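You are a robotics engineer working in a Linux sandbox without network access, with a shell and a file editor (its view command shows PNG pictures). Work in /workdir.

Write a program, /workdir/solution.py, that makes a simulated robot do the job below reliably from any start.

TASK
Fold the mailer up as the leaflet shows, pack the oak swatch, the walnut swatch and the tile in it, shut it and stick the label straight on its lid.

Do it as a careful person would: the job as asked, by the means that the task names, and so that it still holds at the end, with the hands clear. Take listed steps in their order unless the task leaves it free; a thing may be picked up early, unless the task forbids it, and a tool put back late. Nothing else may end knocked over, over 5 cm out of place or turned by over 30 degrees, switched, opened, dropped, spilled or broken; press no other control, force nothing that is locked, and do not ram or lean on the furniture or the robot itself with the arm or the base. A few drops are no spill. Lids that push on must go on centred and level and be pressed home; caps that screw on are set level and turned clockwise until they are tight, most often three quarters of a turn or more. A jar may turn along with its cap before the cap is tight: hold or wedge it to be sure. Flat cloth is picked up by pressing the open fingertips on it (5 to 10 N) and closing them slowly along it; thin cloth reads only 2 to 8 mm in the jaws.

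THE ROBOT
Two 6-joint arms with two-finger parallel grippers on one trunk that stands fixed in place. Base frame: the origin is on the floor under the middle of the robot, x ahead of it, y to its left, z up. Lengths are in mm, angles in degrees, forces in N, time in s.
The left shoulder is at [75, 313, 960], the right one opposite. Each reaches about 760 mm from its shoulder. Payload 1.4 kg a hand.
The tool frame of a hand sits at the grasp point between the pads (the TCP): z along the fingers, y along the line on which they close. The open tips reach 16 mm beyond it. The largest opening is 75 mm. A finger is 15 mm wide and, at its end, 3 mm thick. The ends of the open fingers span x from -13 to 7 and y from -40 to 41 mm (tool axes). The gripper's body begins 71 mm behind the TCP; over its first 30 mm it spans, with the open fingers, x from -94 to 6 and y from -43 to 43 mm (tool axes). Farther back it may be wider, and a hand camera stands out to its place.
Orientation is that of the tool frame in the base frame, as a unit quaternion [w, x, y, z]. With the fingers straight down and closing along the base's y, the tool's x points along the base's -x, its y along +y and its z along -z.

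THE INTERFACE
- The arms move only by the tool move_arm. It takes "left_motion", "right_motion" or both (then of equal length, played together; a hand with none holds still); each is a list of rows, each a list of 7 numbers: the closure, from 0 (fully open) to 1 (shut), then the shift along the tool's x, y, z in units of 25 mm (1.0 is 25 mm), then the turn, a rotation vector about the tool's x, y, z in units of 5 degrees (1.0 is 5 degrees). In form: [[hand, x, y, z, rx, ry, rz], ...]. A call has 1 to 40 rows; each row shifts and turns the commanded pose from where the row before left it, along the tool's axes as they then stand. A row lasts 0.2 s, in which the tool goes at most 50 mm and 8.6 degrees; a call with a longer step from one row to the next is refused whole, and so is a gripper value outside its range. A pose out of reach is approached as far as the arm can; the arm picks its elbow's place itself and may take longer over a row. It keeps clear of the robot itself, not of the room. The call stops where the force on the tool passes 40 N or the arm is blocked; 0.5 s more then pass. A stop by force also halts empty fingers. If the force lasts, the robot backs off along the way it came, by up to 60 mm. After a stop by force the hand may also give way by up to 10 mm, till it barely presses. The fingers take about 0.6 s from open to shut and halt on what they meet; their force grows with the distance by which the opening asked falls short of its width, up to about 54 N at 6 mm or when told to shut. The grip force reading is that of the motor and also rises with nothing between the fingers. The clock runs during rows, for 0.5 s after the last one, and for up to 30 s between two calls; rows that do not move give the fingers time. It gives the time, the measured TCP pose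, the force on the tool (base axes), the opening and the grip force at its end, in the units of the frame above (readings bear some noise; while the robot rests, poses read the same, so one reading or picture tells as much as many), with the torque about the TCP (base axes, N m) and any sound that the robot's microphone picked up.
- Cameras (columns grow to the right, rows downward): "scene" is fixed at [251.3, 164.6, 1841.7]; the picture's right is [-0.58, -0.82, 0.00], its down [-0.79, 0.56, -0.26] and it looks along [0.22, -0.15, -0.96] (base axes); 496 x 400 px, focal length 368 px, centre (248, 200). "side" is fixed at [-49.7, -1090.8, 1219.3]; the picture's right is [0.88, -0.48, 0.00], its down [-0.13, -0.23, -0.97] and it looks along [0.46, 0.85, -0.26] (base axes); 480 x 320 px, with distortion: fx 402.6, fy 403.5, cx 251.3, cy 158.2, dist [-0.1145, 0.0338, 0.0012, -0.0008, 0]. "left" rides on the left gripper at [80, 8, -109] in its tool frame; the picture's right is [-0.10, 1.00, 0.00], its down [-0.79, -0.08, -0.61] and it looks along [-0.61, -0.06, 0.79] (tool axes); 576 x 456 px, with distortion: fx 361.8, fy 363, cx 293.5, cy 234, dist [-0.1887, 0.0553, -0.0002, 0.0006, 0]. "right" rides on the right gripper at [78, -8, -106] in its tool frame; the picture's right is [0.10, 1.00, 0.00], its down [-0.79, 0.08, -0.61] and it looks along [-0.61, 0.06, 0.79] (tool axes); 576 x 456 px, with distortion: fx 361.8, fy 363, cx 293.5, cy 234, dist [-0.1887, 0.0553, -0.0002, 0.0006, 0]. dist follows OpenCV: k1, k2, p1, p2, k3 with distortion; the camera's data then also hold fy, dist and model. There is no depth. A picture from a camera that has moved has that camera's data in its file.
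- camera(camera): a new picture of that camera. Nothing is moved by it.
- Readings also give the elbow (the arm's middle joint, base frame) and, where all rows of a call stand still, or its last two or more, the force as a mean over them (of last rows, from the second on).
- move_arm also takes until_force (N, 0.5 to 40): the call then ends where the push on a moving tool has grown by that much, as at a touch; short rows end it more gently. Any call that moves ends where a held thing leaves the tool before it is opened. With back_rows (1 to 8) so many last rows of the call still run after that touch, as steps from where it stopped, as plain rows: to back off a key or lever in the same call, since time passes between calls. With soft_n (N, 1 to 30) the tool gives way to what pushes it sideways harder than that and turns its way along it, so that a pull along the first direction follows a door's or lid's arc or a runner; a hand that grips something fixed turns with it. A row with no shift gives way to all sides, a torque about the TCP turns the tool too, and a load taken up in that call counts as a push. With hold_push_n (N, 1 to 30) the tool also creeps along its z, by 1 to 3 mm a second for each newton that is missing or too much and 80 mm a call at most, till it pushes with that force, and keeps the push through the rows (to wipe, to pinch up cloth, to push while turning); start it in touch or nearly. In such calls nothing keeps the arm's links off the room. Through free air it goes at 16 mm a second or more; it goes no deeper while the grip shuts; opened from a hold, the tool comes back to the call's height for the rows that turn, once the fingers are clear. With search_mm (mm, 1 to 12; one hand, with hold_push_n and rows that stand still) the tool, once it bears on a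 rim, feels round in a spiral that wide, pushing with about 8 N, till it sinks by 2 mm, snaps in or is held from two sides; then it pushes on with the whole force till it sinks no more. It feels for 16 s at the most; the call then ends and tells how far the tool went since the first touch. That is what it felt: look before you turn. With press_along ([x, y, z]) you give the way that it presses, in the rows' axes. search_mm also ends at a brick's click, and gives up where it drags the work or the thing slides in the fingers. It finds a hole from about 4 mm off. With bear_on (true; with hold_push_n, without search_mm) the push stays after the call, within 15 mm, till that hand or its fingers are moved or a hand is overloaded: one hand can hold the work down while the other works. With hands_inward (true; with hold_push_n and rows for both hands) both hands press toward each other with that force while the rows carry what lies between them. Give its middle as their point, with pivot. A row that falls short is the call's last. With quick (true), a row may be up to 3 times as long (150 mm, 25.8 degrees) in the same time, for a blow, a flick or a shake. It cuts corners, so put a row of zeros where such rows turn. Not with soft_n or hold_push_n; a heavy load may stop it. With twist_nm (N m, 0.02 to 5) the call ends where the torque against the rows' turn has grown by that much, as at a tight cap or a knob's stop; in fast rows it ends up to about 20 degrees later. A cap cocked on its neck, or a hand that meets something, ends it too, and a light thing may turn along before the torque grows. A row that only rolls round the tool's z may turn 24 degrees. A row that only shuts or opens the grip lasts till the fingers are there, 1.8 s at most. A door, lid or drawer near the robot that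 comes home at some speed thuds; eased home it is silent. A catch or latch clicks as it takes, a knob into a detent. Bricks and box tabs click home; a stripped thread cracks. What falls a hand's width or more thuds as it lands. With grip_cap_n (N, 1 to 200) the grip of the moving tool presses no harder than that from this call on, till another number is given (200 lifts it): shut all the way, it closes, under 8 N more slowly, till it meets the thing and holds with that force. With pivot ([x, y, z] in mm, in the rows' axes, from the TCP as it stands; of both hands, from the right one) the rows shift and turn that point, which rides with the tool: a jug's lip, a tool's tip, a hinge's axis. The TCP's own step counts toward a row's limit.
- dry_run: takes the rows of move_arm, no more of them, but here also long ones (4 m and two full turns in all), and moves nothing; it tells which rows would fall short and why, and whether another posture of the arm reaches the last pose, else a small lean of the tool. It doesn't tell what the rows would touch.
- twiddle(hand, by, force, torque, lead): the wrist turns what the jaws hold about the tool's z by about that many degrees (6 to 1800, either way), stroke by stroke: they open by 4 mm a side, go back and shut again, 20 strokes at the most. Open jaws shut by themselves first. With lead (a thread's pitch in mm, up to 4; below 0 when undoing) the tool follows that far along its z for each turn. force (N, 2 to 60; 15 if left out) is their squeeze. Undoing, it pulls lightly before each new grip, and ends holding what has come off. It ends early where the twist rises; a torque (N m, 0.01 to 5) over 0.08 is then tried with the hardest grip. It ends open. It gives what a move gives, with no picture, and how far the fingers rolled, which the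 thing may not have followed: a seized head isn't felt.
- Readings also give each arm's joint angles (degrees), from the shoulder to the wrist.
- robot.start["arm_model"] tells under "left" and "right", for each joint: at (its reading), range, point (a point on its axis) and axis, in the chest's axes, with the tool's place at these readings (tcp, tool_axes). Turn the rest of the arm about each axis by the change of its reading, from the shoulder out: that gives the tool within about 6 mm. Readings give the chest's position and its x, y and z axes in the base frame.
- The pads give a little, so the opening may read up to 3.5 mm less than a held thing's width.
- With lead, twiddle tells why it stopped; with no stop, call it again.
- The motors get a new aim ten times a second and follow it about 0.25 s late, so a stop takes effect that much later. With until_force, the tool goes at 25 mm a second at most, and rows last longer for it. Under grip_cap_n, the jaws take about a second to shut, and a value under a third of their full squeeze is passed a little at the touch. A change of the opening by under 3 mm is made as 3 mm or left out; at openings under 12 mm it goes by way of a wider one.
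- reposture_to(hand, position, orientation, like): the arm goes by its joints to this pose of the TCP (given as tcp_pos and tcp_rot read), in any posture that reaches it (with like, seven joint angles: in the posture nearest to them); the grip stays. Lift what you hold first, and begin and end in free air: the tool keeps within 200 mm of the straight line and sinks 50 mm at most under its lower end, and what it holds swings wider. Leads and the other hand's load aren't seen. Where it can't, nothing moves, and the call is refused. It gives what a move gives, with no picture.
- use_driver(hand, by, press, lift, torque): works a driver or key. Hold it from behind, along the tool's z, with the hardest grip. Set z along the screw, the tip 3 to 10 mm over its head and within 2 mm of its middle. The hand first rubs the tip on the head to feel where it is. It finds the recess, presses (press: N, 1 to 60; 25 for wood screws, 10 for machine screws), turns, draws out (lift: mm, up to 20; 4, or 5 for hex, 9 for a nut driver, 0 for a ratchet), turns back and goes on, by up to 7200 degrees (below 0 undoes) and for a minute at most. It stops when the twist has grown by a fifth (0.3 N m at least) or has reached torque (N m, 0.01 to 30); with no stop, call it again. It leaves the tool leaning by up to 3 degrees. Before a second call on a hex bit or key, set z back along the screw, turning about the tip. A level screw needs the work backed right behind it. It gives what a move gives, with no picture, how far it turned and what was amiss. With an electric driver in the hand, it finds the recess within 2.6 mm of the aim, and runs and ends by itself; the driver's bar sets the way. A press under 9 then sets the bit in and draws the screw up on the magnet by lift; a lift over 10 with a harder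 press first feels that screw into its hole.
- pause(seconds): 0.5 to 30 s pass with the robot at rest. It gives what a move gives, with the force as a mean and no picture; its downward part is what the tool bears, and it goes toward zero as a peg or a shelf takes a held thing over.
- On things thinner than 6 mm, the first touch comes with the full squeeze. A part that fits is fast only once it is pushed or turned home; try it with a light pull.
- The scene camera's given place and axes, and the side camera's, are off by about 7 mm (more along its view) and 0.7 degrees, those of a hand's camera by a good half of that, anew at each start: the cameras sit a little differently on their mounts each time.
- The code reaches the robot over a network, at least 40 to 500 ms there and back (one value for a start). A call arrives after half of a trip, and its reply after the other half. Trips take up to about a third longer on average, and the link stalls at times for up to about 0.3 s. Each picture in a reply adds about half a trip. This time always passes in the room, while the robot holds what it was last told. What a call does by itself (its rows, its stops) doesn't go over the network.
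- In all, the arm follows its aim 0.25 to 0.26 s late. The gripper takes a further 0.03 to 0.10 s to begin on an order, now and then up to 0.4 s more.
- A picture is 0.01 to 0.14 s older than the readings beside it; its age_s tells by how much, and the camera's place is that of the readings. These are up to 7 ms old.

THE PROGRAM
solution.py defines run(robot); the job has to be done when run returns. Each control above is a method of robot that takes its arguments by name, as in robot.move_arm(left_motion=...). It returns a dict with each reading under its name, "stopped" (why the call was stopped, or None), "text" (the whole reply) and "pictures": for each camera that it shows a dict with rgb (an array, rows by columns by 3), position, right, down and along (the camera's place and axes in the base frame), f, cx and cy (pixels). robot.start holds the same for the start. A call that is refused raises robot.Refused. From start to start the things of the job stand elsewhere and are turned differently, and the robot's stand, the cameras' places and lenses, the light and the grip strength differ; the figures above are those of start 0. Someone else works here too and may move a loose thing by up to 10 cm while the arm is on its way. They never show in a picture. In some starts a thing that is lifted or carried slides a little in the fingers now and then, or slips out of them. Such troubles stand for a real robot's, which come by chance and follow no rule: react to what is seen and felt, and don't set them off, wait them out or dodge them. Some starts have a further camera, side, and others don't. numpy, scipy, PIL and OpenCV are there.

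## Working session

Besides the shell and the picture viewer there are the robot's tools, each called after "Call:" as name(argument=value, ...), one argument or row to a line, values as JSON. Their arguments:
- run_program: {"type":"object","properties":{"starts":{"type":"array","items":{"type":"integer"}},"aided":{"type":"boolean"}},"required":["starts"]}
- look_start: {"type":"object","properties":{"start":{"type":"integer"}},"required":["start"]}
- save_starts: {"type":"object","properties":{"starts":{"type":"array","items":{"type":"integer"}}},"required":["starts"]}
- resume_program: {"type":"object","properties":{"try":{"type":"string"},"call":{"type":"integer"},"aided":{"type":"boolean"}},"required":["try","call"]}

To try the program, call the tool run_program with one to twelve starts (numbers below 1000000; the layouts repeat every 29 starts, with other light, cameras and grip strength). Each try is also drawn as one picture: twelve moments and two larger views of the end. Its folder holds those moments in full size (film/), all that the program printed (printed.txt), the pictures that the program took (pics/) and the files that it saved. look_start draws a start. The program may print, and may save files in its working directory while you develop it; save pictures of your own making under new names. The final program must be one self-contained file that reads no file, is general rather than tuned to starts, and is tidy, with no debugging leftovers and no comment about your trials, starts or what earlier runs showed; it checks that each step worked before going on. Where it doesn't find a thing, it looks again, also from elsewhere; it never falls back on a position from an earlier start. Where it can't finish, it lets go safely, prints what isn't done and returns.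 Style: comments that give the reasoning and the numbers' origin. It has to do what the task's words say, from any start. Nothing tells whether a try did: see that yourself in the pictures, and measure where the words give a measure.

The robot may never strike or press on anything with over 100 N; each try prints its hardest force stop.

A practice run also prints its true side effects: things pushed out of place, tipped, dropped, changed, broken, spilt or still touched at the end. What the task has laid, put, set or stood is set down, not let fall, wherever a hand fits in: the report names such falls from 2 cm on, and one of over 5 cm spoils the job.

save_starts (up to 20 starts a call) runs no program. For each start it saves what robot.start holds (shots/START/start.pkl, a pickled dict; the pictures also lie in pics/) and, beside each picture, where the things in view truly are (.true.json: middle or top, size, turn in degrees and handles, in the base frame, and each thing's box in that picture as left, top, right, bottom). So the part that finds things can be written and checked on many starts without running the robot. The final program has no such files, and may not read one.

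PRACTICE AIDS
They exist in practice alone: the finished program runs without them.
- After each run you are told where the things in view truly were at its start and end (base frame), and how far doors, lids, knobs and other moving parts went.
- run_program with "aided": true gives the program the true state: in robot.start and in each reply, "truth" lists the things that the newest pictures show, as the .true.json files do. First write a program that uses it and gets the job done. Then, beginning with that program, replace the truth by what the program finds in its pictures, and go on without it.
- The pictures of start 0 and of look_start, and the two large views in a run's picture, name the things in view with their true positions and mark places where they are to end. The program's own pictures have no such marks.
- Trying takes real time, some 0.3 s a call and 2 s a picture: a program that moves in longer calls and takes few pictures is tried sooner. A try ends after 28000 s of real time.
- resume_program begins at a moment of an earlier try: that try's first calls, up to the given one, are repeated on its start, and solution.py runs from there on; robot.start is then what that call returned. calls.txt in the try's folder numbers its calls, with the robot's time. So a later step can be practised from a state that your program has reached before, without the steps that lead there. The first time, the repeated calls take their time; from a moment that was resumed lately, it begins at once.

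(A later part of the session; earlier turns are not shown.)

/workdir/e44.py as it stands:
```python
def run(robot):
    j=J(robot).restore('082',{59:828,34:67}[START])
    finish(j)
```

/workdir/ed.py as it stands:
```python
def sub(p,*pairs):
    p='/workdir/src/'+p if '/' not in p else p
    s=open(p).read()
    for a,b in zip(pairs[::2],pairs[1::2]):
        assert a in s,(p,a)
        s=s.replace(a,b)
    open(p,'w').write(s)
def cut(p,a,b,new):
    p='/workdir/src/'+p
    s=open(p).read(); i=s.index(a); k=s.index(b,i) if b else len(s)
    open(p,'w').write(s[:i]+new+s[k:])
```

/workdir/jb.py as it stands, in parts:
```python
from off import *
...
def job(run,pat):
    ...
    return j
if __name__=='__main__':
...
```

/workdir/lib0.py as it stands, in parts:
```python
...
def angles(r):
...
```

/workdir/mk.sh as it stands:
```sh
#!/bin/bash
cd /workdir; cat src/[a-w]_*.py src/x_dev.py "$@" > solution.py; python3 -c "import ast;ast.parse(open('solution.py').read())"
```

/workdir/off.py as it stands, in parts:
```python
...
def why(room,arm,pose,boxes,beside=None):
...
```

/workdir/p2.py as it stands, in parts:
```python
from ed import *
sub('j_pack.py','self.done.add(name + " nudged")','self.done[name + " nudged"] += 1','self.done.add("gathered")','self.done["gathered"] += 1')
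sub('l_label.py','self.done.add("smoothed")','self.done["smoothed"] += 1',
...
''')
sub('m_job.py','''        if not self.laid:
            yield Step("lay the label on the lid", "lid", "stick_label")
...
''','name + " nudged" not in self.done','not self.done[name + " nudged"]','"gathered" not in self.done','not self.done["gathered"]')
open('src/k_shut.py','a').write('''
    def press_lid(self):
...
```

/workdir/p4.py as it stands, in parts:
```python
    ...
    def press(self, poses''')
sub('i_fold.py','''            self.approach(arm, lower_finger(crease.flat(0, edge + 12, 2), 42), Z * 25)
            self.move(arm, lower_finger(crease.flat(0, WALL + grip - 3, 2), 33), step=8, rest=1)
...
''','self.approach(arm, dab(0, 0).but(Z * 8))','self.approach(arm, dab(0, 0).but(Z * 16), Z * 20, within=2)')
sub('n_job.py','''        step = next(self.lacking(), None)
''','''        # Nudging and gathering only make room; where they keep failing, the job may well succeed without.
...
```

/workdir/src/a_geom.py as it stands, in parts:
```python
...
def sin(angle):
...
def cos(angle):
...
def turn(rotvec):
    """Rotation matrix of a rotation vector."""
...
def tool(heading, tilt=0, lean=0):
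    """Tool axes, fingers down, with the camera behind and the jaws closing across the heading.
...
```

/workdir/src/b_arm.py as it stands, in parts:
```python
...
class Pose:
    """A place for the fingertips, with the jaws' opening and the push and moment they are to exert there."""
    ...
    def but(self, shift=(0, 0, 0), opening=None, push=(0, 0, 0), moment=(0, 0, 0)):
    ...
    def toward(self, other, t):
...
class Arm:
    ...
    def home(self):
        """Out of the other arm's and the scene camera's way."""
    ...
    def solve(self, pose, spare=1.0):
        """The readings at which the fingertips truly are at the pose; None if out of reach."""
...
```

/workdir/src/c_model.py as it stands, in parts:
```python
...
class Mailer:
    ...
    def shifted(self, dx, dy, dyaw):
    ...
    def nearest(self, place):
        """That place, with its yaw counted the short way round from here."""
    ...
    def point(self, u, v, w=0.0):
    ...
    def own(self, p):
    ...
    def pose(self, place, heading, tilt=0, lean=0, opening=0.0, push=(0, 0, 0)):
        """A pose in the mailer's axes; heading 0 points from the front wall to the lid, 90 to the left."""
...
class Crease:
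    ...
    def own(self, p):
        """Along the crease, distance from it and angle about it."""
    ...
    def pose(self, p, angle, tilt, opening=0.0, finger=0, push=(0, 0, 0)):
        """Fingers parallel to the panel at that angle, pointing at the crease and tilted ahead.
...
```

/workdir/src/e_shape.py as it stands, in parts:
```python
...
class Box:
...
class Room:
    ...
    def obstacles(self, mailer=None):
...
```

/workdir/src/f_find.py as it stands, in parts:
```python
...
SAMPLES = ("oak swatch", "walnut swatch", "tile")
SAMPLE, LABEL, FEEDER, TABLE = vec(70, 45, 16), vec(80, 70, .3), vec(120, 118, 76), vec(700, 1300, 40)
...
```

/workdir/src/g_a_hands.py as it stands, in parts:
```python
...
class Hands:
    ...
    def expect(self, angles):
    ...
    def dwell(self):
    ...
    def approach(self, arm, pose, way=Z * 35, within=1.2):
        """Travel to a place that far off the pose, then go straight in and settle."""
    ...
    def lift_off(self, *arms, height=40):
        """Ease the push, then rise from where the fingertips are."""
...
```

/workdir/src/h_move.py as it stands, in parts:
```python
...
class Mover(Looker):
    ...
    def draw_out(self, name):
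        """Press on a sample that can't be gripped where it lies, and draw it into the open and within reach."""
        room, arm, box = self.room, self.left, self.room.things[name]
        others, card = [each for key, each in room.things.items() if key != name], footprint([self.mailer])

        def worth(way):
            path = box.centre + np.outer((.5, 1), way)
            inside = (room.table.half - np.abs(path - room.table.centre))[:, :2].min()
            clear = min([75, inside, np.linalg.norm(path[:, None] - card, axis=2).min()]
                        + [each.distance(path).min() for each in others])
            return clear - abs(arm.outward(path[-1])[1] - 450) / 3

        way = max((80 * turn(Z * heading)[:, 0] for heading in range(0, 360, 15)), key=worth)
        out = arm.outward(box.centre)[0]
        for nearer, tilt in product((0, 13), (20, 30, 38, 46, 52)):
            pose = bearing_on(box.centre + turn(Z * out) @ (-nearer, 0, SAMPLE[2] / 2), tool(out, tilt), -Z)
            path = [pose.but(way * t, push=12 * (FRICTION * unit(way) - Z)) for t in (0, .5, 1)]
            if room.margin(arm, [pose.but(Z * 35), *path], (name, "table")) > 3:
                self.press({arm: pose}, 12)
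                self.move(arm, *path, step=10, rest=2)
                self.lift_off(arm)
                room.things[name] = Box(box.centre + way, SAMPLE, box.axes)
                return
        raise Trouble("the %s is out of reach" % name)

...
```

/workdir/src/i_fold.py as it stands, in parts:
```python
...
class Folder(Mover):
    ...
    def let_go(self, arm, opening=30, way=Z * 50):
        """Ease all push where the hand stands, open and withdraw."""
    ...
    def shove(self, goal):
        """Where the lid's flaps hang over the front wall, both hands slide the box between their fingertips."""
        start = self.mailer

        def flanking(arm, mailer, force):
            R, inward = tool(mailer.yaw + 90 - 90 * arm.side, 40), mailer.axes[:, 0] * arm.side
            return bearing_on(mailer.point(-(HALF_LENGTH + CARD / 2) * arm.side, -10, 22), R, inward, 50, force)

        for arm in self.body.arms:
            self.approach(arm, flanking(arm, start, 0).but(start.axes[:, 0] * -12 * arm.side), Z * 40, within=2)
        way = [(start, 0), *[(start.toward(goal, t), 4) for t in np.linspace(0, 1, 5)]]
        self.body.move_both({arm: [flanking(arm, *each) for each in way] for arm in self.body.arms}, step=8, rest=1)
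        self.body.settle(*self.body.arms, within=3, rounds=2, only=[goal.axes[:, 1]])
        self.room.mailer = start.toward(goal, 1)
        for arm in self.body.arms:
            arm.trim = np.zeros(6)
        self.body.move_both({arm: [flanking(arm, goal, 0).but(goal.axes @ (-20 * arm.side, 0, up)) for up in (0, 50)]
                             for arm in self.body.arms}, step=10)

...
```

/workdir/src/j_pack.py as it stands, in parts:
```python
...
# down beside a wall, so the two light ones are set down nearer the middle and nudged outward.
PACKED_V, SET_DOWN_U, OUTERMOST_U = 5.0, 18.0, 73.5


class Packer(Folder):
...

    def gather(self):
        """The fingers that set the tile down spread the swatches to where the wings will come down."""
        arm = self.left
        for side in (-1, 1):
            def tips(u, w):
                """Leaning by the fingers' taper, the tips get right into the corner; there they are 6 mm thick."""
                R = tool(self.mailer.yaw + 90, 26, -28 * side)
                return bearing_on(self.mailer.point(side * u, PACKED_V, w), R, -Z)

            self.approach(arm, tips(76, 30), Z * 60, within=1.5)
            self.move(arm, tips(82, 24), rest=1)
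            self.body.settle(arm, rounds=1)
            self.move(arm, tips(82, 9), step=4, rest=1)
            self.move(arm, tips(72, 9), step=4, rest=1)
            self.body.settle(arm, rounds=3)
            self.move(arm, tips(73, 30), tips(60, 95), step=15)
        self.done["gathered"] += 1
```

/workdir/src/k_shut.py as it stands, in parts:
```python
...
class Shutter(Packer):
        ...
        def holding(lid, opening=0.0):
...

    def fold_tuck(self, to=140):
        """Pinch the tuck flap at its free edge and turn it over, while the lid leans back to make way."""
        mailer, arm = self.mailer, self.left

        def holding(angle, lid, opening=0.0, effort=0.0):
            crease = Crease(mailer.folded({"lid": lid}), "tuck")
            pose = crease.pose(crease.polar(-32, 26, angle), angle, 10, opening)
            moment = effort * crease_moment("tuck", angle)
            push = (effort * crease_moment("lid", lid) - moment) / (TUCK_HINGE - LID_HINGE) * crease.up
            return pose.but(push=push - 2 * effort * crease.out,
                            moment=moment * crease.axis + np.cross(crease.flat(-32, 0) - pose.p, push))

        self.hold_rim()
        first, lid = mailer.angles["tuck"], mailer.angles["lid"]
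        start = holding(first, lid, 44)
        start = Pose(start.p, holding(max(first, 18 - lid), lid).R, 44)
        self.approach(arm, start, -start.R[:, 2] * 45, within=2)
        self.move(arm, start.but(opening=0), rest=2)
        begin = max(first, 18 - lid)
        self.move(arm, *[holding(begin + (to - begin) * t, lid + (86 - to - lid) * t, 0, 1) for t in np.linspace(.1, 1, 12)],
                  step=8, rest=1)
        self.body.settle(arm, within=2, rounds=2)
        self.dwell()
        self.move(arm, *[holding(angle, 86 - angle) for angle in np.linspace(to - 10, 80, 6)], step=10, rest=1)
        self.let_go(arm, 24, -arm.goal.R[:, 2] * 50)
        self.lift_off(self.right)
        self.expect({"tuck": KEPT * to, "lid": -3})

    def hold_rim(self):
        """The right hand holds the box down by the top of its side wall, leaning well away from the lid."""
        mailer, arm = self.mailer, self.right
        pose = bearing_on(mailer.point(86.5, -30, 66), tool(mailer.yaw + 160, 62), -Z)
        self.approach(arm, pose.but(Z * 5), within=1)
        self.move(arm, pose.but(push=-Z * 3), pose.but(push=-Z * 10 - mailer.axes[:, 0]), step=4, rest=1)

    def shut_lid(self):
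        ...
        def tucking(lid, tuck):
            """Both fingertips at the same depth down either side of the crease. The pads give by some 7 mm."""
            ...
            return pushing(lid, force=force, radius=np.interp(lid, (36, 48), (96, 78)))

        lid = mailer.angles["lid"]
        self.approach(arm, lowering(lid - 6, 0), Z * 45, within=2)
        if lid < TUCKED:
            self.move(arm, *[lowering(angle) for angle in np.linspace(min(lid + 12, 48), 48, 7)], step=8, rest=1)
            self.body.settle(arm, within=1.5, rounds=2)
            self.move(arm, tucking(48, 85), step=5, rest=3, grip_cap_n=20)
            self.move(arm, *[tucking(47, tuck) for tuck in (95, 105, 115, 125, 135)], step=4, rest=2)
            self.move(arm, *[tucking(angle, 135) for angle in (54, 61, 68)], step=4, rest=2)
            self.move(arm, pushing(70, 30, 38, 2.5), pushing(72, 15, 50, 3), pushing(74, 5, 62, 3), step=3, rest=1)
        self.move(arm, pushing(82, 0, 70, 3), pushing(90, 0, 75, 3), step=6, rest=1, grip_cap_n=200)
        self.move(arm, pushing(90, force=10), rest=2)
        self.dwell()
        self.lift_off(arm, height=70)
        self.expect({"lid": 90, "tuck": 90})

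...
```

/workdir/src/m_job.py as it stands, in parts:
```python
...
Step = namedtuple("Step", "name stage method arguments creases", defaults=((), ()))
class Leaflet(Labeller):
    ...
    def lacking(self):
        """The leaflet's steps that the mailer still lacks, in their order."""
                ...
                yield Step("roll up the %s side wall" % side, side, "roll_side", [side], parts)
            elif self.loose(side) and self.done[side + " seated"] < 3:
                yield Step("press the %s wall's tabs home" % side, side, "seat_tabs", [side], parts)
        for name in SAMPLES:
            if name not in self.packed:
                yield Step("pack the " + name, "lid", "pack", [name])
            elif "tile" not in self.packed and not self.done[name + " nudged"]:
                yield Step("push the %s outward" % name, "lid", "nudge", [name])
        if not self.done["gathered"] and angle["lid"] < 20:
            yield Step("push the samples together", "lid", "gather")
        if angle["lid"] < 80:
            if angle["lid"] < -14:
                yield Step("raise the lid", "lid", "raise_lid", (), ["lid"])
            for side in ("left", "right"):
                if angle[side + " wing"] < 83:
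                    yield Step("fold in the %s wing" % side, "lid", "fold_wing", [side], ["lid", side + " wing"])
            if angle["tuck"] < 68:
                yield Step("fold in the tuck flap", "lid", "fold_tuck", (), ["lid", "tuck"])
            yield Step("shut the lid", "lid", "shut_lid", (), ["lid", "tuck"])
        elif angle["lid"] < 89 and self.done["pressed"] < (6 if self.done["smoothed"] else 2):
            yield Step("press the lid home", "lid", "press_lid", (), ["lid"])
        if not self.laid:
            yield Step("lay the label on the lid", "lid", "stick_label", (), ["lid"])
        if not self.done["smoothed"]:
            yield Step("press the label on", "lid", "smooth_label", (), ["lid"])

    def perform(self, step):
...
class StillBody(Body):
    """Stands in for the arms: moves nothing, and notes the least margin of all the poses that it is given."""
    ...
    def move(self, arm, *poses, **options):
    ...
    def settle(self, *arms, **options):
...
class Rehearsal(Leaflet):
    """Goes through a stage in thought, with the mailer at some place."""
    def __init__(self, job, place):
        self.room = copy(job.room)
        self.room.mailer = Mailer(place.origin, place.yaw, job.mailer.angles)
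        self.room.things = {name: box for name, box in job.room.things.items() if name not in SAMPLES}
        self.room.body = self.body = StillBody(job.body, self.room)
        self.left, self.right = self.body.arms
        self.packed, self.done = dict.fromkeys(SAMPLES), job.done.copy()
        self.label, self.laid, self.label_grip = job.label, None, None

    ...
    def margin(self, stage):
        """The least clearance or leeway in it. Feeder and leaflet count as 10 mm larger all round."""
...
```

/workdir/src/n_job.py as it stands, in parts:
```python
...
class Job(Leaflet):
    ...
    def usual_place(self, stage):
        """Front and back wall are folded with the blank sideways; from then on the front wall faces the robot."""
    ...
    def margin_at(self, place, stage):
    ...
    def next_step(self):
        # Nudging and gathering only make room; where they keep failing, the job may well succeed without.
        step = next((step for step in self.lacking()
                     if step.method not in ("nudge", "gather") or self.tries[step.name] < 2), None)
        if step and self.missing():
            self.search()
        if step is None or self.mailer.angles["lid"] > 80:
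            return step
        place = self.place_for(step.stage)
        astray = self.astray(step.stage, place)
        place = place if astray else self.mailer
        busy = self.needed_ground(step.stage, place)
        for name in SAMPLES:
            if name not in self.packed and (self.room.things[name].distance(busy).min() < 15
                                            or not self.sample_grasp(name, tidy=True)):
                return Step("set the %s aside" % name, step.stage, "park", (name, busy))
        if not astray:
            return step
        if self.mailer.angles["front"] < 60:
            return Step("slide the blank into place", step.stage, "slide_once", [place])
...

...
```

```bash
cd /workdir && python3 - <<'EOF'
from ed import *
sub('j_pack.py','''    def gather(self):
        """The fingers that set the tile down spread the swatches to where the wings will come down."""
        arm = self.left
        for side in (-1, 1):
''','''    def gather(self, sides):
        """The fingers that set the tile down spread the swatches to where the wings will come down."""
        arm = self.left
        for side in sides:
''','tips(72, 9), step=4','tips(75.5, 9), step=4','tips(73, 30), tips(60, 95)','tips(76, 30), tips(60, 95)',
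'''PACKED_V, SET_DOWN_U, OUTERMOST_U = 5.0, 18.0, 73.5
''','''PACKED_V, SET_DOWN_U, OUTERMOST_U = 5.0, 18.0, 73.5
WING_U = 76.0       # a wing that is bent in by 95 degrees comes down this far from the middle
''')
sub('m_job.py','''        if not self.done["gathered"] and angle["lid"] < 20:
            yield Step("push the samples together", "lid", "gather")
''','''        spread = [side for side in (-1, 1) if not self.done["gathered"] or any(
            side * box.centre[0] + np.abs(box.axes[0]) @ box.half > WING_U for box in self.packed.values())]
        if spread and max(angle["lid"], angle["left wing"]) < 20:
            yield Step("push the samples together", "lid", "gather", [spread])
''','dict.fromkeys(SAMPLES), job.done.copy()','dict.fromkeys(SAMPLES, Box(np.zeros(3), SAMPLE)), job.done.copy()',
'''                yield Step("fold in the tuck flap", "lid", "fold_tuck", (), ["lid", "tuck"])
''','''                yield Step("fold in the tuck flap", "lid", "fold_tuck", [140], ["lid", "tuck"])
            elif angle["tuck"] > 90 and angle["lid"] < 30:
                # It holds the lid down only while it springs against the front wall.
                yield Step("bend the tuck flap back", "lid", "fold_tuck", [55], ["lid", "tuck"])
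''')
sub('n_job.py','self.tries[step.name] < 2), None)','self.tries[step.name] < 3), None)')
cut('k_shut.py','    def fold_tuck(self, to=140):','        def holding(angle, lid','''    def fold_tuck(self, to):
        """Pinch the tuck flap at its free edge and turn it, while the lid leans back to keep it level or rising."""
        mailer, arm = self.mailer, self.left

''')
cut('k_shut.py','        self.hold_rim()\n','    def hold_rim','''        self.hold_rim()
        first, lid = mailer.angles["tuck"], mailer.angles["lid"]
        begin = np.clip(first, 18 - lid, 86 - lid)
        start = Pose(holding(first, lid, 44).p, holding(begin, lid).R, 44)
        self.approach(arm, start, -start.R[:, 2] * 45, within=2)
        self.move(arm, start.but(opening=0), rest=2)
        way = np.linspace((begin, lid), (to, min(86 - to, 0)), 13)[1:]
        self.move(arm, *[holding(*angles, 0, to > first) for angles in way], step=8, rest=1)
        self.body.settle(arm, within=2, rounds=2)
        self.dwell()
        self.move(arm, *[holding(*angles) for angles in np.linspace(way[-1], (80, 6), 7)[1:]], step=10, rest=1)
        self.let_go(arm, 24, -arm.goal.R[:, 2] * 50)
        self.lift_off(self.right)
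        self.expect({"tuck": 82, "lid": -3})

''')
sub('k_shut.py','for tuck in (95, 105, 115, 125, 135)]','for tuck in (95, 105, 115, 127)]','tucking(angle, 135)','tucking(angle, 127)')
sub('i_fold.py','tool(mailer.yaw + 90 - 90 * arm.side, 40)','tool(mailer.yaw + 90 - 90 * arm.side, 58)','arm.side, -10, 22), R','arm.side, -10, 46), R')
sub('h_move.py','''                self.move(arm, *path, step=10, rest=2)
''','''                self.body.move(arm, *path, step=10, rest=2)
''')
EOF
cat > t1.py <<'EOF'
from jb import *
j=job('082_start59','828'); j.done=Counter(j.done); P=j.usual_place('lid')
for dx,dy,dyaw in ((0,0,0),(-30,0,0),(120,0,0),(40,90,20),(40,-90,-20)):
    r=Rehearsal(j,j.mailer.shifted(dx,dy,dyaw)); r.body.things=r.room.things|{'table':r.room.table}
    try: r.shove(r.mailer.nearest(P)); print('%.1f'%r.body.least)
    except Trouble as e: print(e)
print([s.name for s in j.lacking()],[ '%.1f'%j.margin_at(P.shifted(d,0,0),'lid') for d in (-12,0,12,24)])
EOF
python3 t1.py; ./mk.sh e44.py
```

```text
14.3
14.3
14.3
14.3
14.3
['bend the tuck flap back', 'shut the lid', 'lay the label on the lid', 'press the label on'] ['-inf', '-inf', '-inf', '0.3']
```

Call:
resume_program(
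  try="082_start59",
  call=828,
  aided=true,
)

```text
start 59: the program ran to its end; ended at 2622 s after 567 calls; force stops 0; side effects: none; picture: runs/086_start59/film.png
truly, at the start (base frame, mm): mailer middle [424.0, -99.0, 741.0], turned -68.0 degrees; oak swatch middle [461.0, 358.0, 748.0], turned -6.0 degrees; mailer inside top [427.0, -98.0, 743.0], turned -68.0 degrees; walnut swatch middle [573.0, 182.0, 748.0], turned -166.0 degrees; tile middle [471.0, 241.0, 748.0], turned 11.0 degrees; label middle [449.0, -402.0, 815.0], turned -83.0 degrees; label feeder middle [496.0, -396.0, 777.0], turned -83.0 degrees; mailer right front ear middle [387.0, -238.0, 741.0], turned to -0.0 degrees (shut 90.0, open 0.0); mailer right inner wall middle [498.0, -278.0, 741.0], turned to 0.0 degrees (shut 90.0, open 0.0); mailer right wall top middle [485.0, -247.0, 741.0], turned to 0.0 degrees (shut 90.0, open 0.0); mailer right outer wall middle [471.0, -215.0, 741.0], turned to -0.0 degrees (shut 90.0, open 0.0); mailer front wall middle [343.0, -133.0, 741.0], turned to 0.0 degrees (shut 90.0, open 0.0)
truly, at the end (base frame, mm): mailer middle [378.0, 7.0, 741.0], turned -88.0 degrees; oak swatch middle [388.0, 67.0, 751.0], turned 0.0 degrees; walnut swatch middle [388.0, -40.0, 751.0], turned 177.0 degrees; tile middle [386.0, 15.0, 751.0], turned -4.0 degrees; label middle [449.0, -402.0, 815.0], turned -83.0 degrees; mailer left lid wing middle [373.0, 87.0, 823.0], turned to 94.3 degrees (shut 90.0, open 0.0); mailer left wall top middle [375.0, 97.0, 805.0], turned to 84.0 degrees (shut 90.0, open 0.0); mailer right lid wing middle [380.0, -74.0, 823.0], turned to 92.3 degrees (shut 90.0, open 0.0); mailer right wall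 top middle [382.0, -83.0, 805.0], turned to 83.5 degrees (shut 90.0, open 0.0); mailer left outer wall middle [375.0, 100.0, 773.0], turned to 89.6 degrees (shut 90.0, open 0.0); mailer left inner wall middle [375.0, 93.0, 774.0], turned to 95.3 degrees (shut 90.0, open 0.0); label feeder middle [496.0, -396.0, 777.0], turned -83.0 degrees; mailer right outer wall middle [382.0, -86.0, 773.0], turned to 89.6 degrees (shut 90.0, open 0.0); mailer right inner wall middle [382.0, -79.0, 774.0], turned to 95.8 degrees (shut 90.0, open 0.0); mailer tuck flap middle [335.0, 5.0, 852.0], turned to 96.7 degrees (shut 90.0, open 0.0); mailer lid middle [392.0, 8.0, 840.0], turned to 48.5 degrees (shut 90.0, open 0.0)
truly, parts that move: mailer right front ear turns from 90 (shut) to 0 (open) degrees: -0 at the start, -0 to 90 on the way, 89.5 at the end; mailer right inner wall turns from 90 (shut) to 0 (open) degrees: 0 at the start, 0 to 96.3 on the way, 95.8 at the end; mailer right wall top turns from 90 (shut) to 0 (open) degrees: 0 at the start, 0 to 83.5 on the way, 83.5 at the end; mailer right outer wall turns from 90 (shut) to 0 (open) degrees: -0 at the start, -0 to 90.4 on the way, 89.6 at the end; mailer front wall turns from 90 (shut) to 0 (open) degrees: 0 at the start, 0 to 90.1 on the way, 89.9 at the end; mailer left lid wing turns from 90 (shut) to 0 (open) degrees: 94.2 at the start, 93.7 to 97 on the way, 94.3 at the end; mailer right lid wing turns from 90 (shut) to 0 (open) degrees: 92.9 at the start, 92.3 to 92.9 on the way, 92.3 at the end; mailer left wall top turns from 90 (shut) to 0 (open) degrees: 84 at the start, 84 to 84 on the way, 84 at the end
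```

```bash
cd /workdir && ./lg3.sh 086 828 905 | grep -v "settled\|approach\|^#.*smooth" | cut -c1-140 | head -50; ./lg5.sh 086
```

```text
>> #828 bend the tuck flap back
#835 hold_rim r [82 -29 76] e[-1 0 4] F[1 -1 10] o0 
#839 fold_tuck l [-25 15 175] e[0 2 10] F[-1 -1 3] o2 tuck=80
#840 fold_tuck l [-25 39 190] e[0 4 1] F[-1 0 -2] o2 lid=-3 tuck=60 | 360 4 741 y-89 t0
#844 fold_tuck l [-24 19 178] e[1 2 3] F[1 0 0] o2 lid=4 tuck=82 | 359 5 741 y-90 t0
#845 let_go l [-25 19 178] e[-1 -1 0] F[1 0 2] o24 
#846 let_go l [-31 -31 179] e[1 -1 -2] F[1 0 -2] o24 
#847 lift_off r [84 -30 114] e[2 -2 -2] F[0 0 -3] o0 
look fold_tuck Rt=90 Ri=90 Lt=90 Li=90 | 349 9 0 y271 off [-0.9 -0.5] -0.3
>> #858 push the mailer into place
#870 shove l [-104 30 41] e[1 1 2] F[-2 0 0] o50 r [89 29 40] e[-4 -1 1] F[2 -2 0] o50  | 359 11 741 y-89 t0
#871 shove l [-118 -13 85] e[1 -3 -4] F[1 0 -1] o50 r [119 -11 85] e[0 -1 -4] F[0 1 -2] o50  | 359 11 741 y-90 t0
look shove Rt=90 Ri=90 Lt=90 Li=90 | 348 14 0 y271 off [0 -39.8] 0.1
>> #882 push the mailer into place
#890 shove l [-96 29 44] e[3 -1 5] F[-2 -1 0] o50 r [98 30 41] e[-1 1 2] F[3 -2 0] o50  | 359 9 741 y-90 t0
#891 shove l [-118 -15 87] e[1 -5 -3] F[1 2 -2] o50 r [120 -11 86] e[1 -1 -3] F[1 -1 -1] o50 
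look shove Rt=90 Ri=90 Lt=90 Li=90 | 348 13 0 y271 off [1.5 -39.6] 0.2
>> #902 push the mailer into place
== 086_start59: #882 push off[2, -40, 0]; #902 push off[2, -39, 0]; #921 push off[0, -39, 0]; #941 push off[0, -38, 0]; #963 push off[0, -38, 0]; #983 push off[0, -38, 0]; #1004 push off[1, -39, 0]; #1025 push off[0, -38, 0]; #1046 push off[2, -38, 0]; #1070 push off[1, -38, 0]; #1092 push off[1, -38, 0]; #1112 push off[1, -38, 0]; #1136 push off[0, -38, 0]; #1160 push off[1, -37, 0]; #1183 push off[0, -37, 0]; #1207 push off[1, -37, 0]; #1231 push off[-1, -37, 0]; #1282 shut lid; #1311 shut lid; #1338 shut lid Lw=92; #1367 shut lid <FAILED several tries to shut lid came to nothing>
```

```bash
cd /workdir && ./lg3.sh 086 1231 1330 | grep -v "settled\|approach\|^#.*smooth\|carry_on" | cut -c1-150 | head -42; cat > t1.py <<'EOF'
from jb import *
j=job('082_start59','828'); j.done=Counter(j.done); P=j.usual_place('lid')
for d in (-40,-12,0,12):
  r=Rehearsal(j,P.shifted(d,0,0)); 
  for step in list(r.lacking()):
    r.body.least=np.inf; r.body.things={}
    for arm in r.body.arms: arm.q, arm.goal = arm.solve(arm.home()), arm.home()
    try: r.perform(step); print('%.1f'%r.body.least,end=' ')
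    except Trouble as e: print(step.name,e,'%.1f'%r.body.least,end=' ')
  print()
EOF
python3 t1.py
```

```text
>> #1231 push the mailer into place
#1242 shove l [-100 28 41] e[0 1 2] F[-3 -4 1] o50 r [93 24 40] e[-5 -3 1] F[4 -1 1] o50  | 362 12 741 y-90 t0
#1243 shove l [-117 -17 80] e[2 -7 -9] F[0 2 -2] o50 r [124 -14 83] e[5 -4 -6] F[-1 1 -2] o50 
look shove Rt=90 Ri=90 Lt=90 Li=90 | 351 16 0 y271 off [-1.2 -37.1] -0.1
>> #1254 shut the lid
#1261 shut_lid l [-6 -37 126] e[3 1 6] F[0 2 2] o75 lid=42 | 361 12 741 y-90 t0
#1264 shut_lid l [-10 -25 116] e[-2 0 -3] F[-2 -3 1] o52 lid=45 tuck=98 | 355 12 741 y-88 t0
#1265 shut_lid l [-11 -18 109] e[-2 -4 -5] F[2 1 3] o26 lid=50 tuck=143 | 354 12 741 y-88 t0
#1266 shut_lid l [-10 -27 82] e[-1 1 -4] F[0 -1 2] o26 lid=70 | 356 11 741 y-88 t0
#1267 shut_lid l [-9 -45 83] e[0 3 -4] F[0 0 2] o62 lid=74 tuck=102 | 354 12 741 y-88 t0
#1268 shut_lid l [-9 -49 77] e[-1 9 8] F[-2 -1 10] o73 lid=80 tuck=98 | 354 12 741 y-87 t0
#1269 shut_lid l [-6 -49 76] e[2 8 8] F[-1 0 17] o73 
#1271 lift_off l [-10 -54 136] e[-3 -5 -10] F[0 0 -1] o73 lid=48 | 353 11 741 y-87 t0
look shut_lid Rt=90 Ri=90 Lt=90 Li=90 | 343 15 0 y273 off [0.3 -8.3] 2.4
>> #1282 shut the lid
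#1290 shut_lid l [-11 -43 121] e[-2 -4 0] F[1 0 2] o73 lid=50
#1293 shut_lid l [-8 -24 118] e[1 1 -1] F[1 -1 -1] o52 lid=48
#1294 shut_lid l [-7 -15 112] e[1 -1 -3] F[-1 -1 2] o29 lid=54 tuck=122 | 360 11 741 y-89 t0
#1295 shut_lid l [-7 -26 86] e[1 2 0] F[-1 -1 2] o26 lid=72 tuck=126
#1296 shut_lid l [-7 -42 86] e[2 6 0] F[-1 -1 2] o62 lid=74 tuck=102
#1297 shut_lid l [-6 -47 78] e[2 11 10] F[-2 -1 8] o73 lid=80 tuck=98
#1298 shut_lid l [-3 -47 78] e[5 11 10] F[-2 -1 15] o73 
#1300 lift_off l [-3 -51 139] e[0 -5 -9] F[1 1 -1] o73 lid=48
look shut_lid Rt=90 Ri=90 Lt=90 Li=90 | 349 15 0 y272 off [0.7 6.7] -1.2
>> #1311 shut the lid
#1318 shut_lid l [-11 -42 122] e[-2 -4 2] F[1 1 2] o73 lid=50
#1320 shut_lid l [-9 -26 117] e[-1 -1 -2] F[0 -1 0] o52 tuck=96 | 359 11 741 y-88 t0
#1321 shut_lid l [-10 -17 111] e[-1 -3 -3] F[-3 -3 0] o26 lid=55 tuck=127 | 364 11 741 y-87 t0
#1322 shut_lid l [-7 -29 85] e[1 -1 -1] F[0 -1 2] o26 lid=73 tuck=125 | 366 10 741 y-87 t0
#1323 shut_lid l [-8 -45 85] e[1 3 -1] F[1 1 0] o62 lid=75 tuck=102
#1324 shut_lid l [-7 -51 79] e[2 6 10] F[-1 0 10] o75 lid=80 tuck=98
#1325 shut_lid l [-4 -50 79] e[4 7 11] F[-3 -1 14] o75 
#1327 lift_off l [-5 -57 139] e[-1 -6 -10] F[0 0 -2] o75 lid=48 | 365 10 741 y-87 t0
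look shut_lid Rt=90 Ri=90 Lt=90 Li=90 | 355 14 0 y274 off [0.8 5.3] 1.6
1.1 32.1 lay the label on the lid out of reach -inf 39.0 
bend the tuck flap back out of reach -inf 45.2 14.2 57.1 
bend the tuck flap back out of reach -inf 41.4 20.4 53.9 
bend the tuck flap back out of reach -inf 37.2 26.0 50.5 
```

```bash
cd /workdir && python3 - <<'EOF'
from ed import *
sub('i_fold.py','(start.toward(goal, t), 4) for t','(start.toward(goal, t), 12) for t')
EOF
cat > t1.py <<'EOF'
from jb import *
j=job('082_start59','828'); j.done=Counter(j.done); P=j.usual_place('lid')
def note(s,arm,pose):
    m=s.room.margin(arm,[pose],boxes={}); q=arm.solve(pose,spare=-30)
    print(arm.name[0],np.round(s.room.mailer.own(pose.p)),'%.0f'%m,None if q is None else np.round(q))
StillBody.note=note
r=Rehearsal(j,P); r.body.things={}
for arm in r.body.arms: arm.q, arm.goal = arm.solve(arm.home()), arm.home()
r.fold_tuck(55)
EOF
python3 t1.py; grep -n "LIMITS\|RANGE" src/b_arm.py | head -3
```

```text
r [ 83. -29. 112.] 117 [ 20.  10. 145. -25.  49. -30.]
r [ 83. -29.  77.] 113 [ 20.  19. 147. -36.  49. -30.]
r [ 83. -29.  72.] 75 [ 20.  20. 147. -37.  49. -30.]
l [-33. -31. 168.] -inf [ 69.  33. 149. -88. 149. -81.]
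l [-25.  13. 165.] 5 [ 62.  36. 143. -87. 142. -82.]
l [-25.  13. 165.] 5 [ 62.  36. 143. -87. 142. -82.]
l [-25.  34. 190.] 32 [ 54.  11. 123.  -6. 124. -55.]
l [-25.  30. 188.] 25 [ 56.  12. 128. -16. 128. -57.]
l [-25.  26. 185.] 20 [ 57.  13. 133. -27. 132. -60.]
l [-25.  22. 183.] 21 [ 59.  16. 137. -39. 135. -64.]
l [-25.  18. 180.] 20 [ 60.  20. 140. -53. 138. -69.]
l [-25.  15. 177.] 20 [ 61.  26. 142. -68. 141. -75.]
l [-25.  18. 175.] 16 [ 61.  34. 143. -84. 141. -83.]
l [-25.  22. 181.] 21 [ 60.  21. 140. -53. 138. -70.]
l [-25.  28. 185.] 21 [ 57.  14. 132. -27. 131. -60.]
l [-25.  18. 175.] 16 [ 61.  34. 143. -84. 141. -83.]
l [-34. -31. 179.] 11 [ 69.  30. 150. -85. 149. -81.]
r [ 81. -25. 117.] 44 [ 21.  10. 143. -24.  49. -29.]
r [ 81. -25.  77.] 45 [ 21.  19. 146. -35.  49. -29.]
6:JOINT_RANGE = np.array([[-148, 173], [-88, 118], [15, 175], [-88, 88], [2, 178], [-118, 118]], float)
134:        return float(min((q - JOINT_RANGE[:, 0]).min(), (JOINT_RANGE[:, 1] - q).min()))
```

```bash
cd /workdir && python3 - <<'EOF'
from ed import *
sub('k_shut.py','np.clip(first, 18 - lid, 86 - lid)','np.clip(first, 18 - lid, 78 - lid)')
EOF
cat > t1.py <<'EOF'
from jb import *
j=job('082_start59','828'); j.done=Counter(j.done); P=j.usual_place('lid')
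print([ '%.1f'%j.margin_at(P.shifted(d,0,0),'lid') for d in (-12,0,12,24)])
EOF
python3 t1.py; ./mk.sh e44.py
```

```text
['11.6', '10.7', '10.7', '11.4']
```

Call:
resume_program(
  try="082_start59",
  call=828,
  aided=true,
)

```text
start 59: the program ran to its end; ended at 2624 s after 569 calls; force stops 0; side effects: none; picture: runs/087_start59/film.png
truly, at the start (base frame, mm): mailer middle [424.0, -99.0, 741.0], turned -68.0 degrees; oak swatch middle [461.0, 358.0, 748.0], turned -6.0 degrees; mailer inside top [427.0, -98.0, 743.0], turned -68.0 degrees; walnut swatch middle [573.0, 182.0, 748.0], turned -166.0 degrees; tile middle [471.0, 241.0, 748.0], turned 11.0 degrees; label middle [449.0, -402.0, 815.0], turned -83.0 degrees; label feeder middle [496.0, -396.0, 777.0], turned -83.0 degrees; mailer right front ear middle [387.0, -238.0, 741.0], turned to -0.0 degrees (shut 90.0, open 0.0); mailer right inner wall middle [498.0, -278.0, 741.0], turned to 0.0 degrees (shut 90.0, open 0.0); mailer right wall top middle [485.0, -247.0, 741.0], turned to 0.0 degrees (shut 90.0, open 0.0); mailer right outer wall middle [471.0, -215.0, 741.0], turned to -0.0 degrees (shut 90.0, open 0.0); mailer front wall middle [343.0, -133.0, 741.0], turned to 0.0 degrees (shut 90.0, open 0.0)
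truly, at the end (base frame, mm): mailer middle [371.0, 6.0, 741.0], turned -85.0 degrees; oak swatch middle [379.0, 66.0, 751.0], turned 5.0 degrees; walnut swatch middle [383.0, -44.0, 751.0], turned 179.0 degrees; tile middle [379.0, 14.0, 751.0], turned -1.0 degrees; label middle [449.0, -402.0, 815.0], turned -83.0 degrees; mailer left lid wing middle [362.0, 85.0, 823.0], turned to 94.3 degrees (shut 90.0, open 0.0); mailer left wall top middle [363.0, 95.0, 805.0], turned to 84.0 degrees (shut 90.0, open 0.0); mailer right lid wing middle [376.0, -75.0, 823.0], turned to 92.2 degrees (shut 90.0, open 0.0); mailer right wall top middle [379.0, -84.0, 805.0], turned to 83.6 degrees (shut 90.0, open 0.0); mailer left outer wall middle [362.0, 99.0, 773.0], turned to 89.6 degrees (shut 90.0, open 0.0); mailer left inner wall middle [363.0, 92.0, 774.0], turned to 95.3 degrees (shut 90.0, open 0.0); mailer left front ear middle [331.0, 93.0, 772.0], turned to 89.5 degrees (shut 90.0, open 0.0); mailer right outer wall middle [379.0, -87.0, 773.0], turned to 89.6 degrees (shut 90.0, open 0.0); label feeder middle [496.0, -396.0, 777.0], turned -83.0 degrees; mailer right inner wall middle [379.0, -80.0, 774.0], turned to 95.7 degrees (shut 90.0, open 0.0); mailer tuck flap middle [327.0, 2.0, 852.0], turned to 96.6 degrees (shut 90.0, open 0.0)
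truly, parts that move: mailer right front ear turns from 90 (shut) to 0 (open) degrees: -0 at the start, -0 to 90.1 on the way, 89.5 at the end; mailer right inner wall turns from 90 (shut) to 0 (open) degrees: 0 at the start, 0 to 96.3 on the way, 95.7 at the end; mailer right wall top turns from 90 (shut) to 0 (open) degrees: 0 at the start, 0 to 83.6 on the way, 83.6 at the end; mailer right outer wall turns from 90 (shut) to 0 (open) degrees: -0 at the start, -0 to 90.4 on the way, 89.6 at the end; mailer front wall turns from 90 (shut) to 0 (open) degrees: 0 at the start, 0 to 90.1 on the way, 89.5 at the end; mailer left lid wing turns from 90 (shut) to 0 (open) degrees: 94.2 at the start, 93.6 to 97.6 on the way, 94.3 at the end; mailer right lid wing turns from 90 (shut) to 0 (open) degrees: 92.9 at the start, 92.2 to 92.9 on the way, 92.2 at the end; mailer left wall top turns from 90 (shut) to 0 (open) degrees: 84 at the start, 83.9 to 84 on the way, 84 at the end
```

```bash
cd /workdir && ./lg3.sh 087 828 925 | grep -v "settled\|approach\|^#.*smooth\|carry_on\|let_go" | cut -c1-140 | head -32; ./lg5.sh 087
```

```text
>> #828 push the mailer into place
#835 shove l [-104 28 38] e[1 -2 -1] F[-8 -1 1] o50 r [90 27 40] e[-3 -2 1] F[11 -1 0] o50  | 360 10 741 y-90 t0
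#836 shove l [-118 -15 85] e[1 -5 -4] F[1 0 -2] o50 r [119 -12 86] e[1 -2 -4] F[0 0 -2] o50 
look shove Rt=90 Ri=90 Lt=90 Li=90 | 349 14 0 y271 off [0.7 -38.9] -0.0
>> #847 push the mailer into place
#854 shove l [-98 27 37] e[2 -2 -2] F[-10 -1 0] o50 r [96 25 39] e[-2 -4 -1] F[11 -1 1] o50  | 361 9 741 y-89 t0
#856 shove l [-118 -14 84] e[1 -4 -5] F[2 -4 -1] o50 r [119 -11 86] e[0 -1 -3] F[0 1 -1] o50 
look shove Rt=90 Ri=90 Lt=90 Li=90 | 349 13 0 y271 off [1.2 -38.7] 0.3
>> #867 push the mailer into place
#873 shove l [-97 28 37] e[2 -1 -3] F[-9 -3 1] o50 r [97 28 41] e[-1 0 2] F[8 -3 0] o50  | 360 8 741 y-90 t0
#874 shove l [-119 -13 83] e[0 -3 -6] F[-1 0 0] o50 r [121 -11 87] e[2 -1 -2] F[0 -1 -1] o50 
look shove Rt=90 Ri=90 Lt=90 Li=90 | 350 12 0 y271 off [1.9 -38.4] 0.1
>> #885 push the mailer into place
#893 shove l [-100 29 40] e[1 0 0] F[-10 -4 2] o50 r [94 26 40] e[-3 -2 1] F[10 -2 1] o50  | 360 10 741 y-90 t0
#894 shove l [-118 -14 84] e[1 -4 -5] F[0 1 -2] o50 r [122 -13 87] e[4 -3 -3] F[-1 -1 -2] o50  | 361 10 741 y-90 t0
look shove Rt=90 Ri=90 Lt=90 Li=90 | 349 14 0 y271 off [0.7 -38.6] 0.0
>> #905 push the mailer into place
#913 shove l [-97 26 36] e[3 -3 -3] F[-10 -1 0] o50 r [97 24 37] e[-1 -5 -3] F[10 -2 1] o50  | 361 8 741 y-90 t0
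#915 shove l [-118 -15 83] e[0 -5 -6] F[0 1 -1] o50 r [121 -13 86] e[2 -3 -3] F[0 0 -1] o50 
look shove Rt=90 Ri=90 Lt=90 Li=90 | 350 12 0 y271 off [2.2 -38.4] 0.1
== 087_start59: #847 push off[1, -39, 0]; #867 push off[2, -38, 0]; #885 push off[1, -39, 0]; #905 push off[2, -38, 0]; #926 push off[1, -39, 0]; #949 push off[1, -38, 0]; #972 push off[1, -38, 0]; #994 push off[0, -38, 0]; #1018 push lid=6 off[0, -38, 0]; #1043 push off[0, -38, 0]; #1064 push off[1, -38, 0]; #1087 push off[2, -38, 0]; #1110 push off[0, -38, 0]; #1131 push off[0, -38, 0]; #1153 push off[0, -38, 0]; #1178 push off[0, -38, 0]; #1202 push off[0, -38, 0]; #1283 shut lid; #1312 shut lid; #1340 shut lid off[2, 8, 1]; #1368 shut lid <FAILED several tries to shut lid came to nothing>
```

```bash
cd /workdir && cat > t1.py <<'EOF'
from jb import *
j=job('082_start59','828'); j.done=Counter(j.done); P=j.usual_place('lid'); R=j.room
M0=j.mailer
for skew in (15,25,35,45):
  for tilt in (42,50,58):
    o=[]
    for dx in (-25,0,50):
      m=M0.shifted(dx,0,0); R.mailer=m; B={k:v for k,v in R.obstacles().items() if k in('table','lid','tuck','left wing','right wing','feeder')}
      for arm in j.body.arms:
        Rm=tool(m.yaw+90-(90-skew)*arm.side,tilt); w=50
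        corner=m.point(-94.6*arm.side,-57.8,34)
        ahead=turn(Z*(m.yaw+90-(90-skew)*arm.side))[:,0]
        # tips: one on the side wall, one on the front wall
        p=m.point(-(94.6-w*sin(skew)/2)*arm.side,-57.8+w*cos(skew)/2,34)-ahead*7
        o.append(why(R,arm,Pose(p,Rm,w),B))
    print(skew,tilt,o)
EOF
python3 t1.py
```

```text
15 42 ['-1:wing', '-1:wing', '-1:wing', '-1:wing', '-1:wing', '-1:wing']
15 50 ['10:wing', '8:wing', '10:wing', '8:wing', '10:wing', '8:wing']
15 58 ['9:table', '9:table', '9:table', '9:table', '9:table', '9:table']
25 42 ['-0:wing', '-0:wing', '-0:wing', '-0:wing', '-0:wing', '-0:wing']
25 50 ['11:wing', '9:wing', '11:wing', '9:wing', '11:wing', '9:wing']
25 58 ['14', '10:table', '9:table', '9:table', '9:table', '9:table']
35 42 ['-0:wing', '1:wing', '-0:wing', '1:wing', '-0:wing', '1:wing']
35 50 ['7:beam', '10:wing', '12', '10:wing', '12', '10:wing']
35 58 ['5:lee', '14', '15', '11:table', '9:table', '9:table']
45 42 ['-14:beam', '-7:beam', '1:wing', '-0:wing', '1:wing', '-0:wing']
45 50 ['-17:beam', '-10:beam', '8:beam', '12', '14', '12']
45 58 ['-18:beam', '-11:beam', '7:beam', '14', '9:table', '9:table']
```

```bash
cd /workdir; wc -l src/*.py; cat mk.sh; cat e44.py; cat src/n_job.py
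```

```text
    74 src/a_geom.py
   313 src/b_arm.py
   181 src/c_model.py
   269 src/d_vision.py
   195 src/e_shape.py
   207 src/f_find.py
   157 src/f_state.py
   124 src/g_a_hands.py
   297 src/g_look.py
   209 src/h_move.py
   256 src/i_fold.py
    75 src/j_pack.py
   140 src/k_shut.py
   138 src/l_label.py
   130 src/m_job.py
   105 src/n_job.py
   116 src/x_dev.py
  2986 total
#!/bin/bash
cd /workdir; cat src/[a-w]_*.py src/x_dev.py "$@" > solution.py; python3 -c "import ast;ast.parse(open('solution.py').read())"
def run(robot):
    j=J(robot).restore('082',{59:828,34:67}[START])
    finish(j)

# ---------------------------------------------------------------- the job


class Job(Leaflet):
    """Looks, does the first thing that is lacking, and looks again."""

    def __init__(self, robot):
        super().__init__(robot)
        self.places, self.tries = {}, Counter()

    def usual_place(self, stage):
        """Front and back wall are folded with the blank sideways; from then on the front wall faces the robot."""
        if stage == "walls":
            return Mailer((min(410, self.room.edge + 215), 30, self.room.top), 0)
        return Mailer((np.clip(self.room.edge + 55, 388, 400), 15, self.room.top), -89)

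    def margin_at(self, place, stage):
        return Rehearsal(self, place).margin(stage)

    def place_for(self, stage):
        """The place nearest to the usual one at which the stage can be done with room to spare."""
        if stage not in self.places:
            usual, best = self.usual_place(stage), (-np.inf, None)
            shifts = product((0, 12, -12, 24, -24), range(-20, 121, 20), (0, -8, 8, -16, 16))
            for shift in sorted(shifts, key=lambda shift: norm(shift / vec(12, 25, 7))):
                place = usual.shifted(*shift)
                best = max(best, (self.margin_at(place, stage), place), key=lambda each: each[0])
                if best[0] > 6:
                    break
            self.places[stage] = best[1] or usual
        return self.mailer.nearest(self.places[stage])

    def astray(self, stage, place):
        """Moving it gets it within about 10 mm and 4 degrees of a place."""
        off = max(norm(self.mailer.origin - place.origin) / 10, abs(self.mailer.yaw - place.yaw) / 4)
        if off < .6 + self.tries[stage] / 8 or self.tries[stage] > 18:
            return False
        return off > 5 or self.margin_at(self.mailer, stage) < min(4, self.margin_at(place, stage) - 3)

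    def needed_ground(self, stage, place):
        """Points of the table that the mailer, or a hand at its left end, will come down on."""
        facing = self.usual_place("ears") if stage == "walls" else place
        ground = [[self.usual_place("lid").point(u, v, 8) for u in (-140, -90) for v in (-50, 0, 50, 110)],
                  [facing.point(u, v, 8) for u in (-140, -90) for v in (-50, 0, 50)]]
        if stage == "walls":
            ground += [footprint(stations(self.route(place))), [place.point(u, 325, 8) for u in (-50, 0, 50)]]
        if stage in ("walls", "ears", "left"):
            ground += [footprint([facing]), [facing.point(u, v, 8) for u in (-260, -300) for v in (-50, 0, 50)]]
        return np.vstack(ground)

    def next_step(self):
        # Nudging and gathering only make room; where they keep failing, the job may well succeed without.
        step = next((step for step in self.lacking()
                     if step.method not in ("nudge", "gather") or self.tries[step.name] < 3), None)
        if step and self.missing():
            self.search()
        if step is None or self.mailer.angles["lid"] > 80:
            return step
        place = self.place_for(step.stage)
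        astray = self.astray(step.stage, place)
        place = place if astray else self.mailer
        busy = self.needed_ground(step.stage, place)
        for name in SAMPLES:
            if name not in self.packed and (self.room.things[name].distance(busy).min() < 15
                                            or not self.sample_grasp(name, tidy=True)):
                return Step("set the %s aside" % name, step.stage, "park", (name, busy))
        if not astray:
            return step
        if self.mailer.angles["front"] < 60:
            return Step("slide the blank into place", step.stage, "slide_once", [place])
        if max(self.mailer.angles["left wing"], self.mailer.angles["lid"] + 25) > 45:
            return Step("push the mailer into place", step.stage, "shove", [place])
        return Step("carry the mailer into place", step.stage, "carry", [place])

    def work(self):
        self.get_bearings()
        while step := self.next_step():
            self.tries[step.name] += 1
            self.tries[step.stage] += "into place" in step.name
            if self.tries[step.name] > 6 and "into place" not in step.name:
                raise Trouble("several tries to %s came to nothing" % step.name)
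            self.unchecked = step.method not in ("park", "pack", "stick_label")
            self.body.heard = ""
            try:
                self.perform(step)
            except (Trouble, self.robot.Refused) as trouble:
                print("Trying to %s: %s." % (step.name, trouble))
                self.withdraw()
            self.done[step.stage + " clicks"] += self.body.heard.count("click")
            may_spring = [side + part for side in SIDES if self.loose(side) for part in (" outer", " top", " inner")]
            self.look([*step.creases, *may_spring])


def run(robot):
    job = Job(robot)
    try:
        job.work()
        print("The mailer is packed, shut and labelled.")
    except (Trouble, robot.Refused) as trouble:
        print("Giving up: %s." % trouble)
        if job.mailer:
            job.withdraw()
            job.go_looking()
            print("Not done:", "; ".join(step.name for step in job.lacking()))
```

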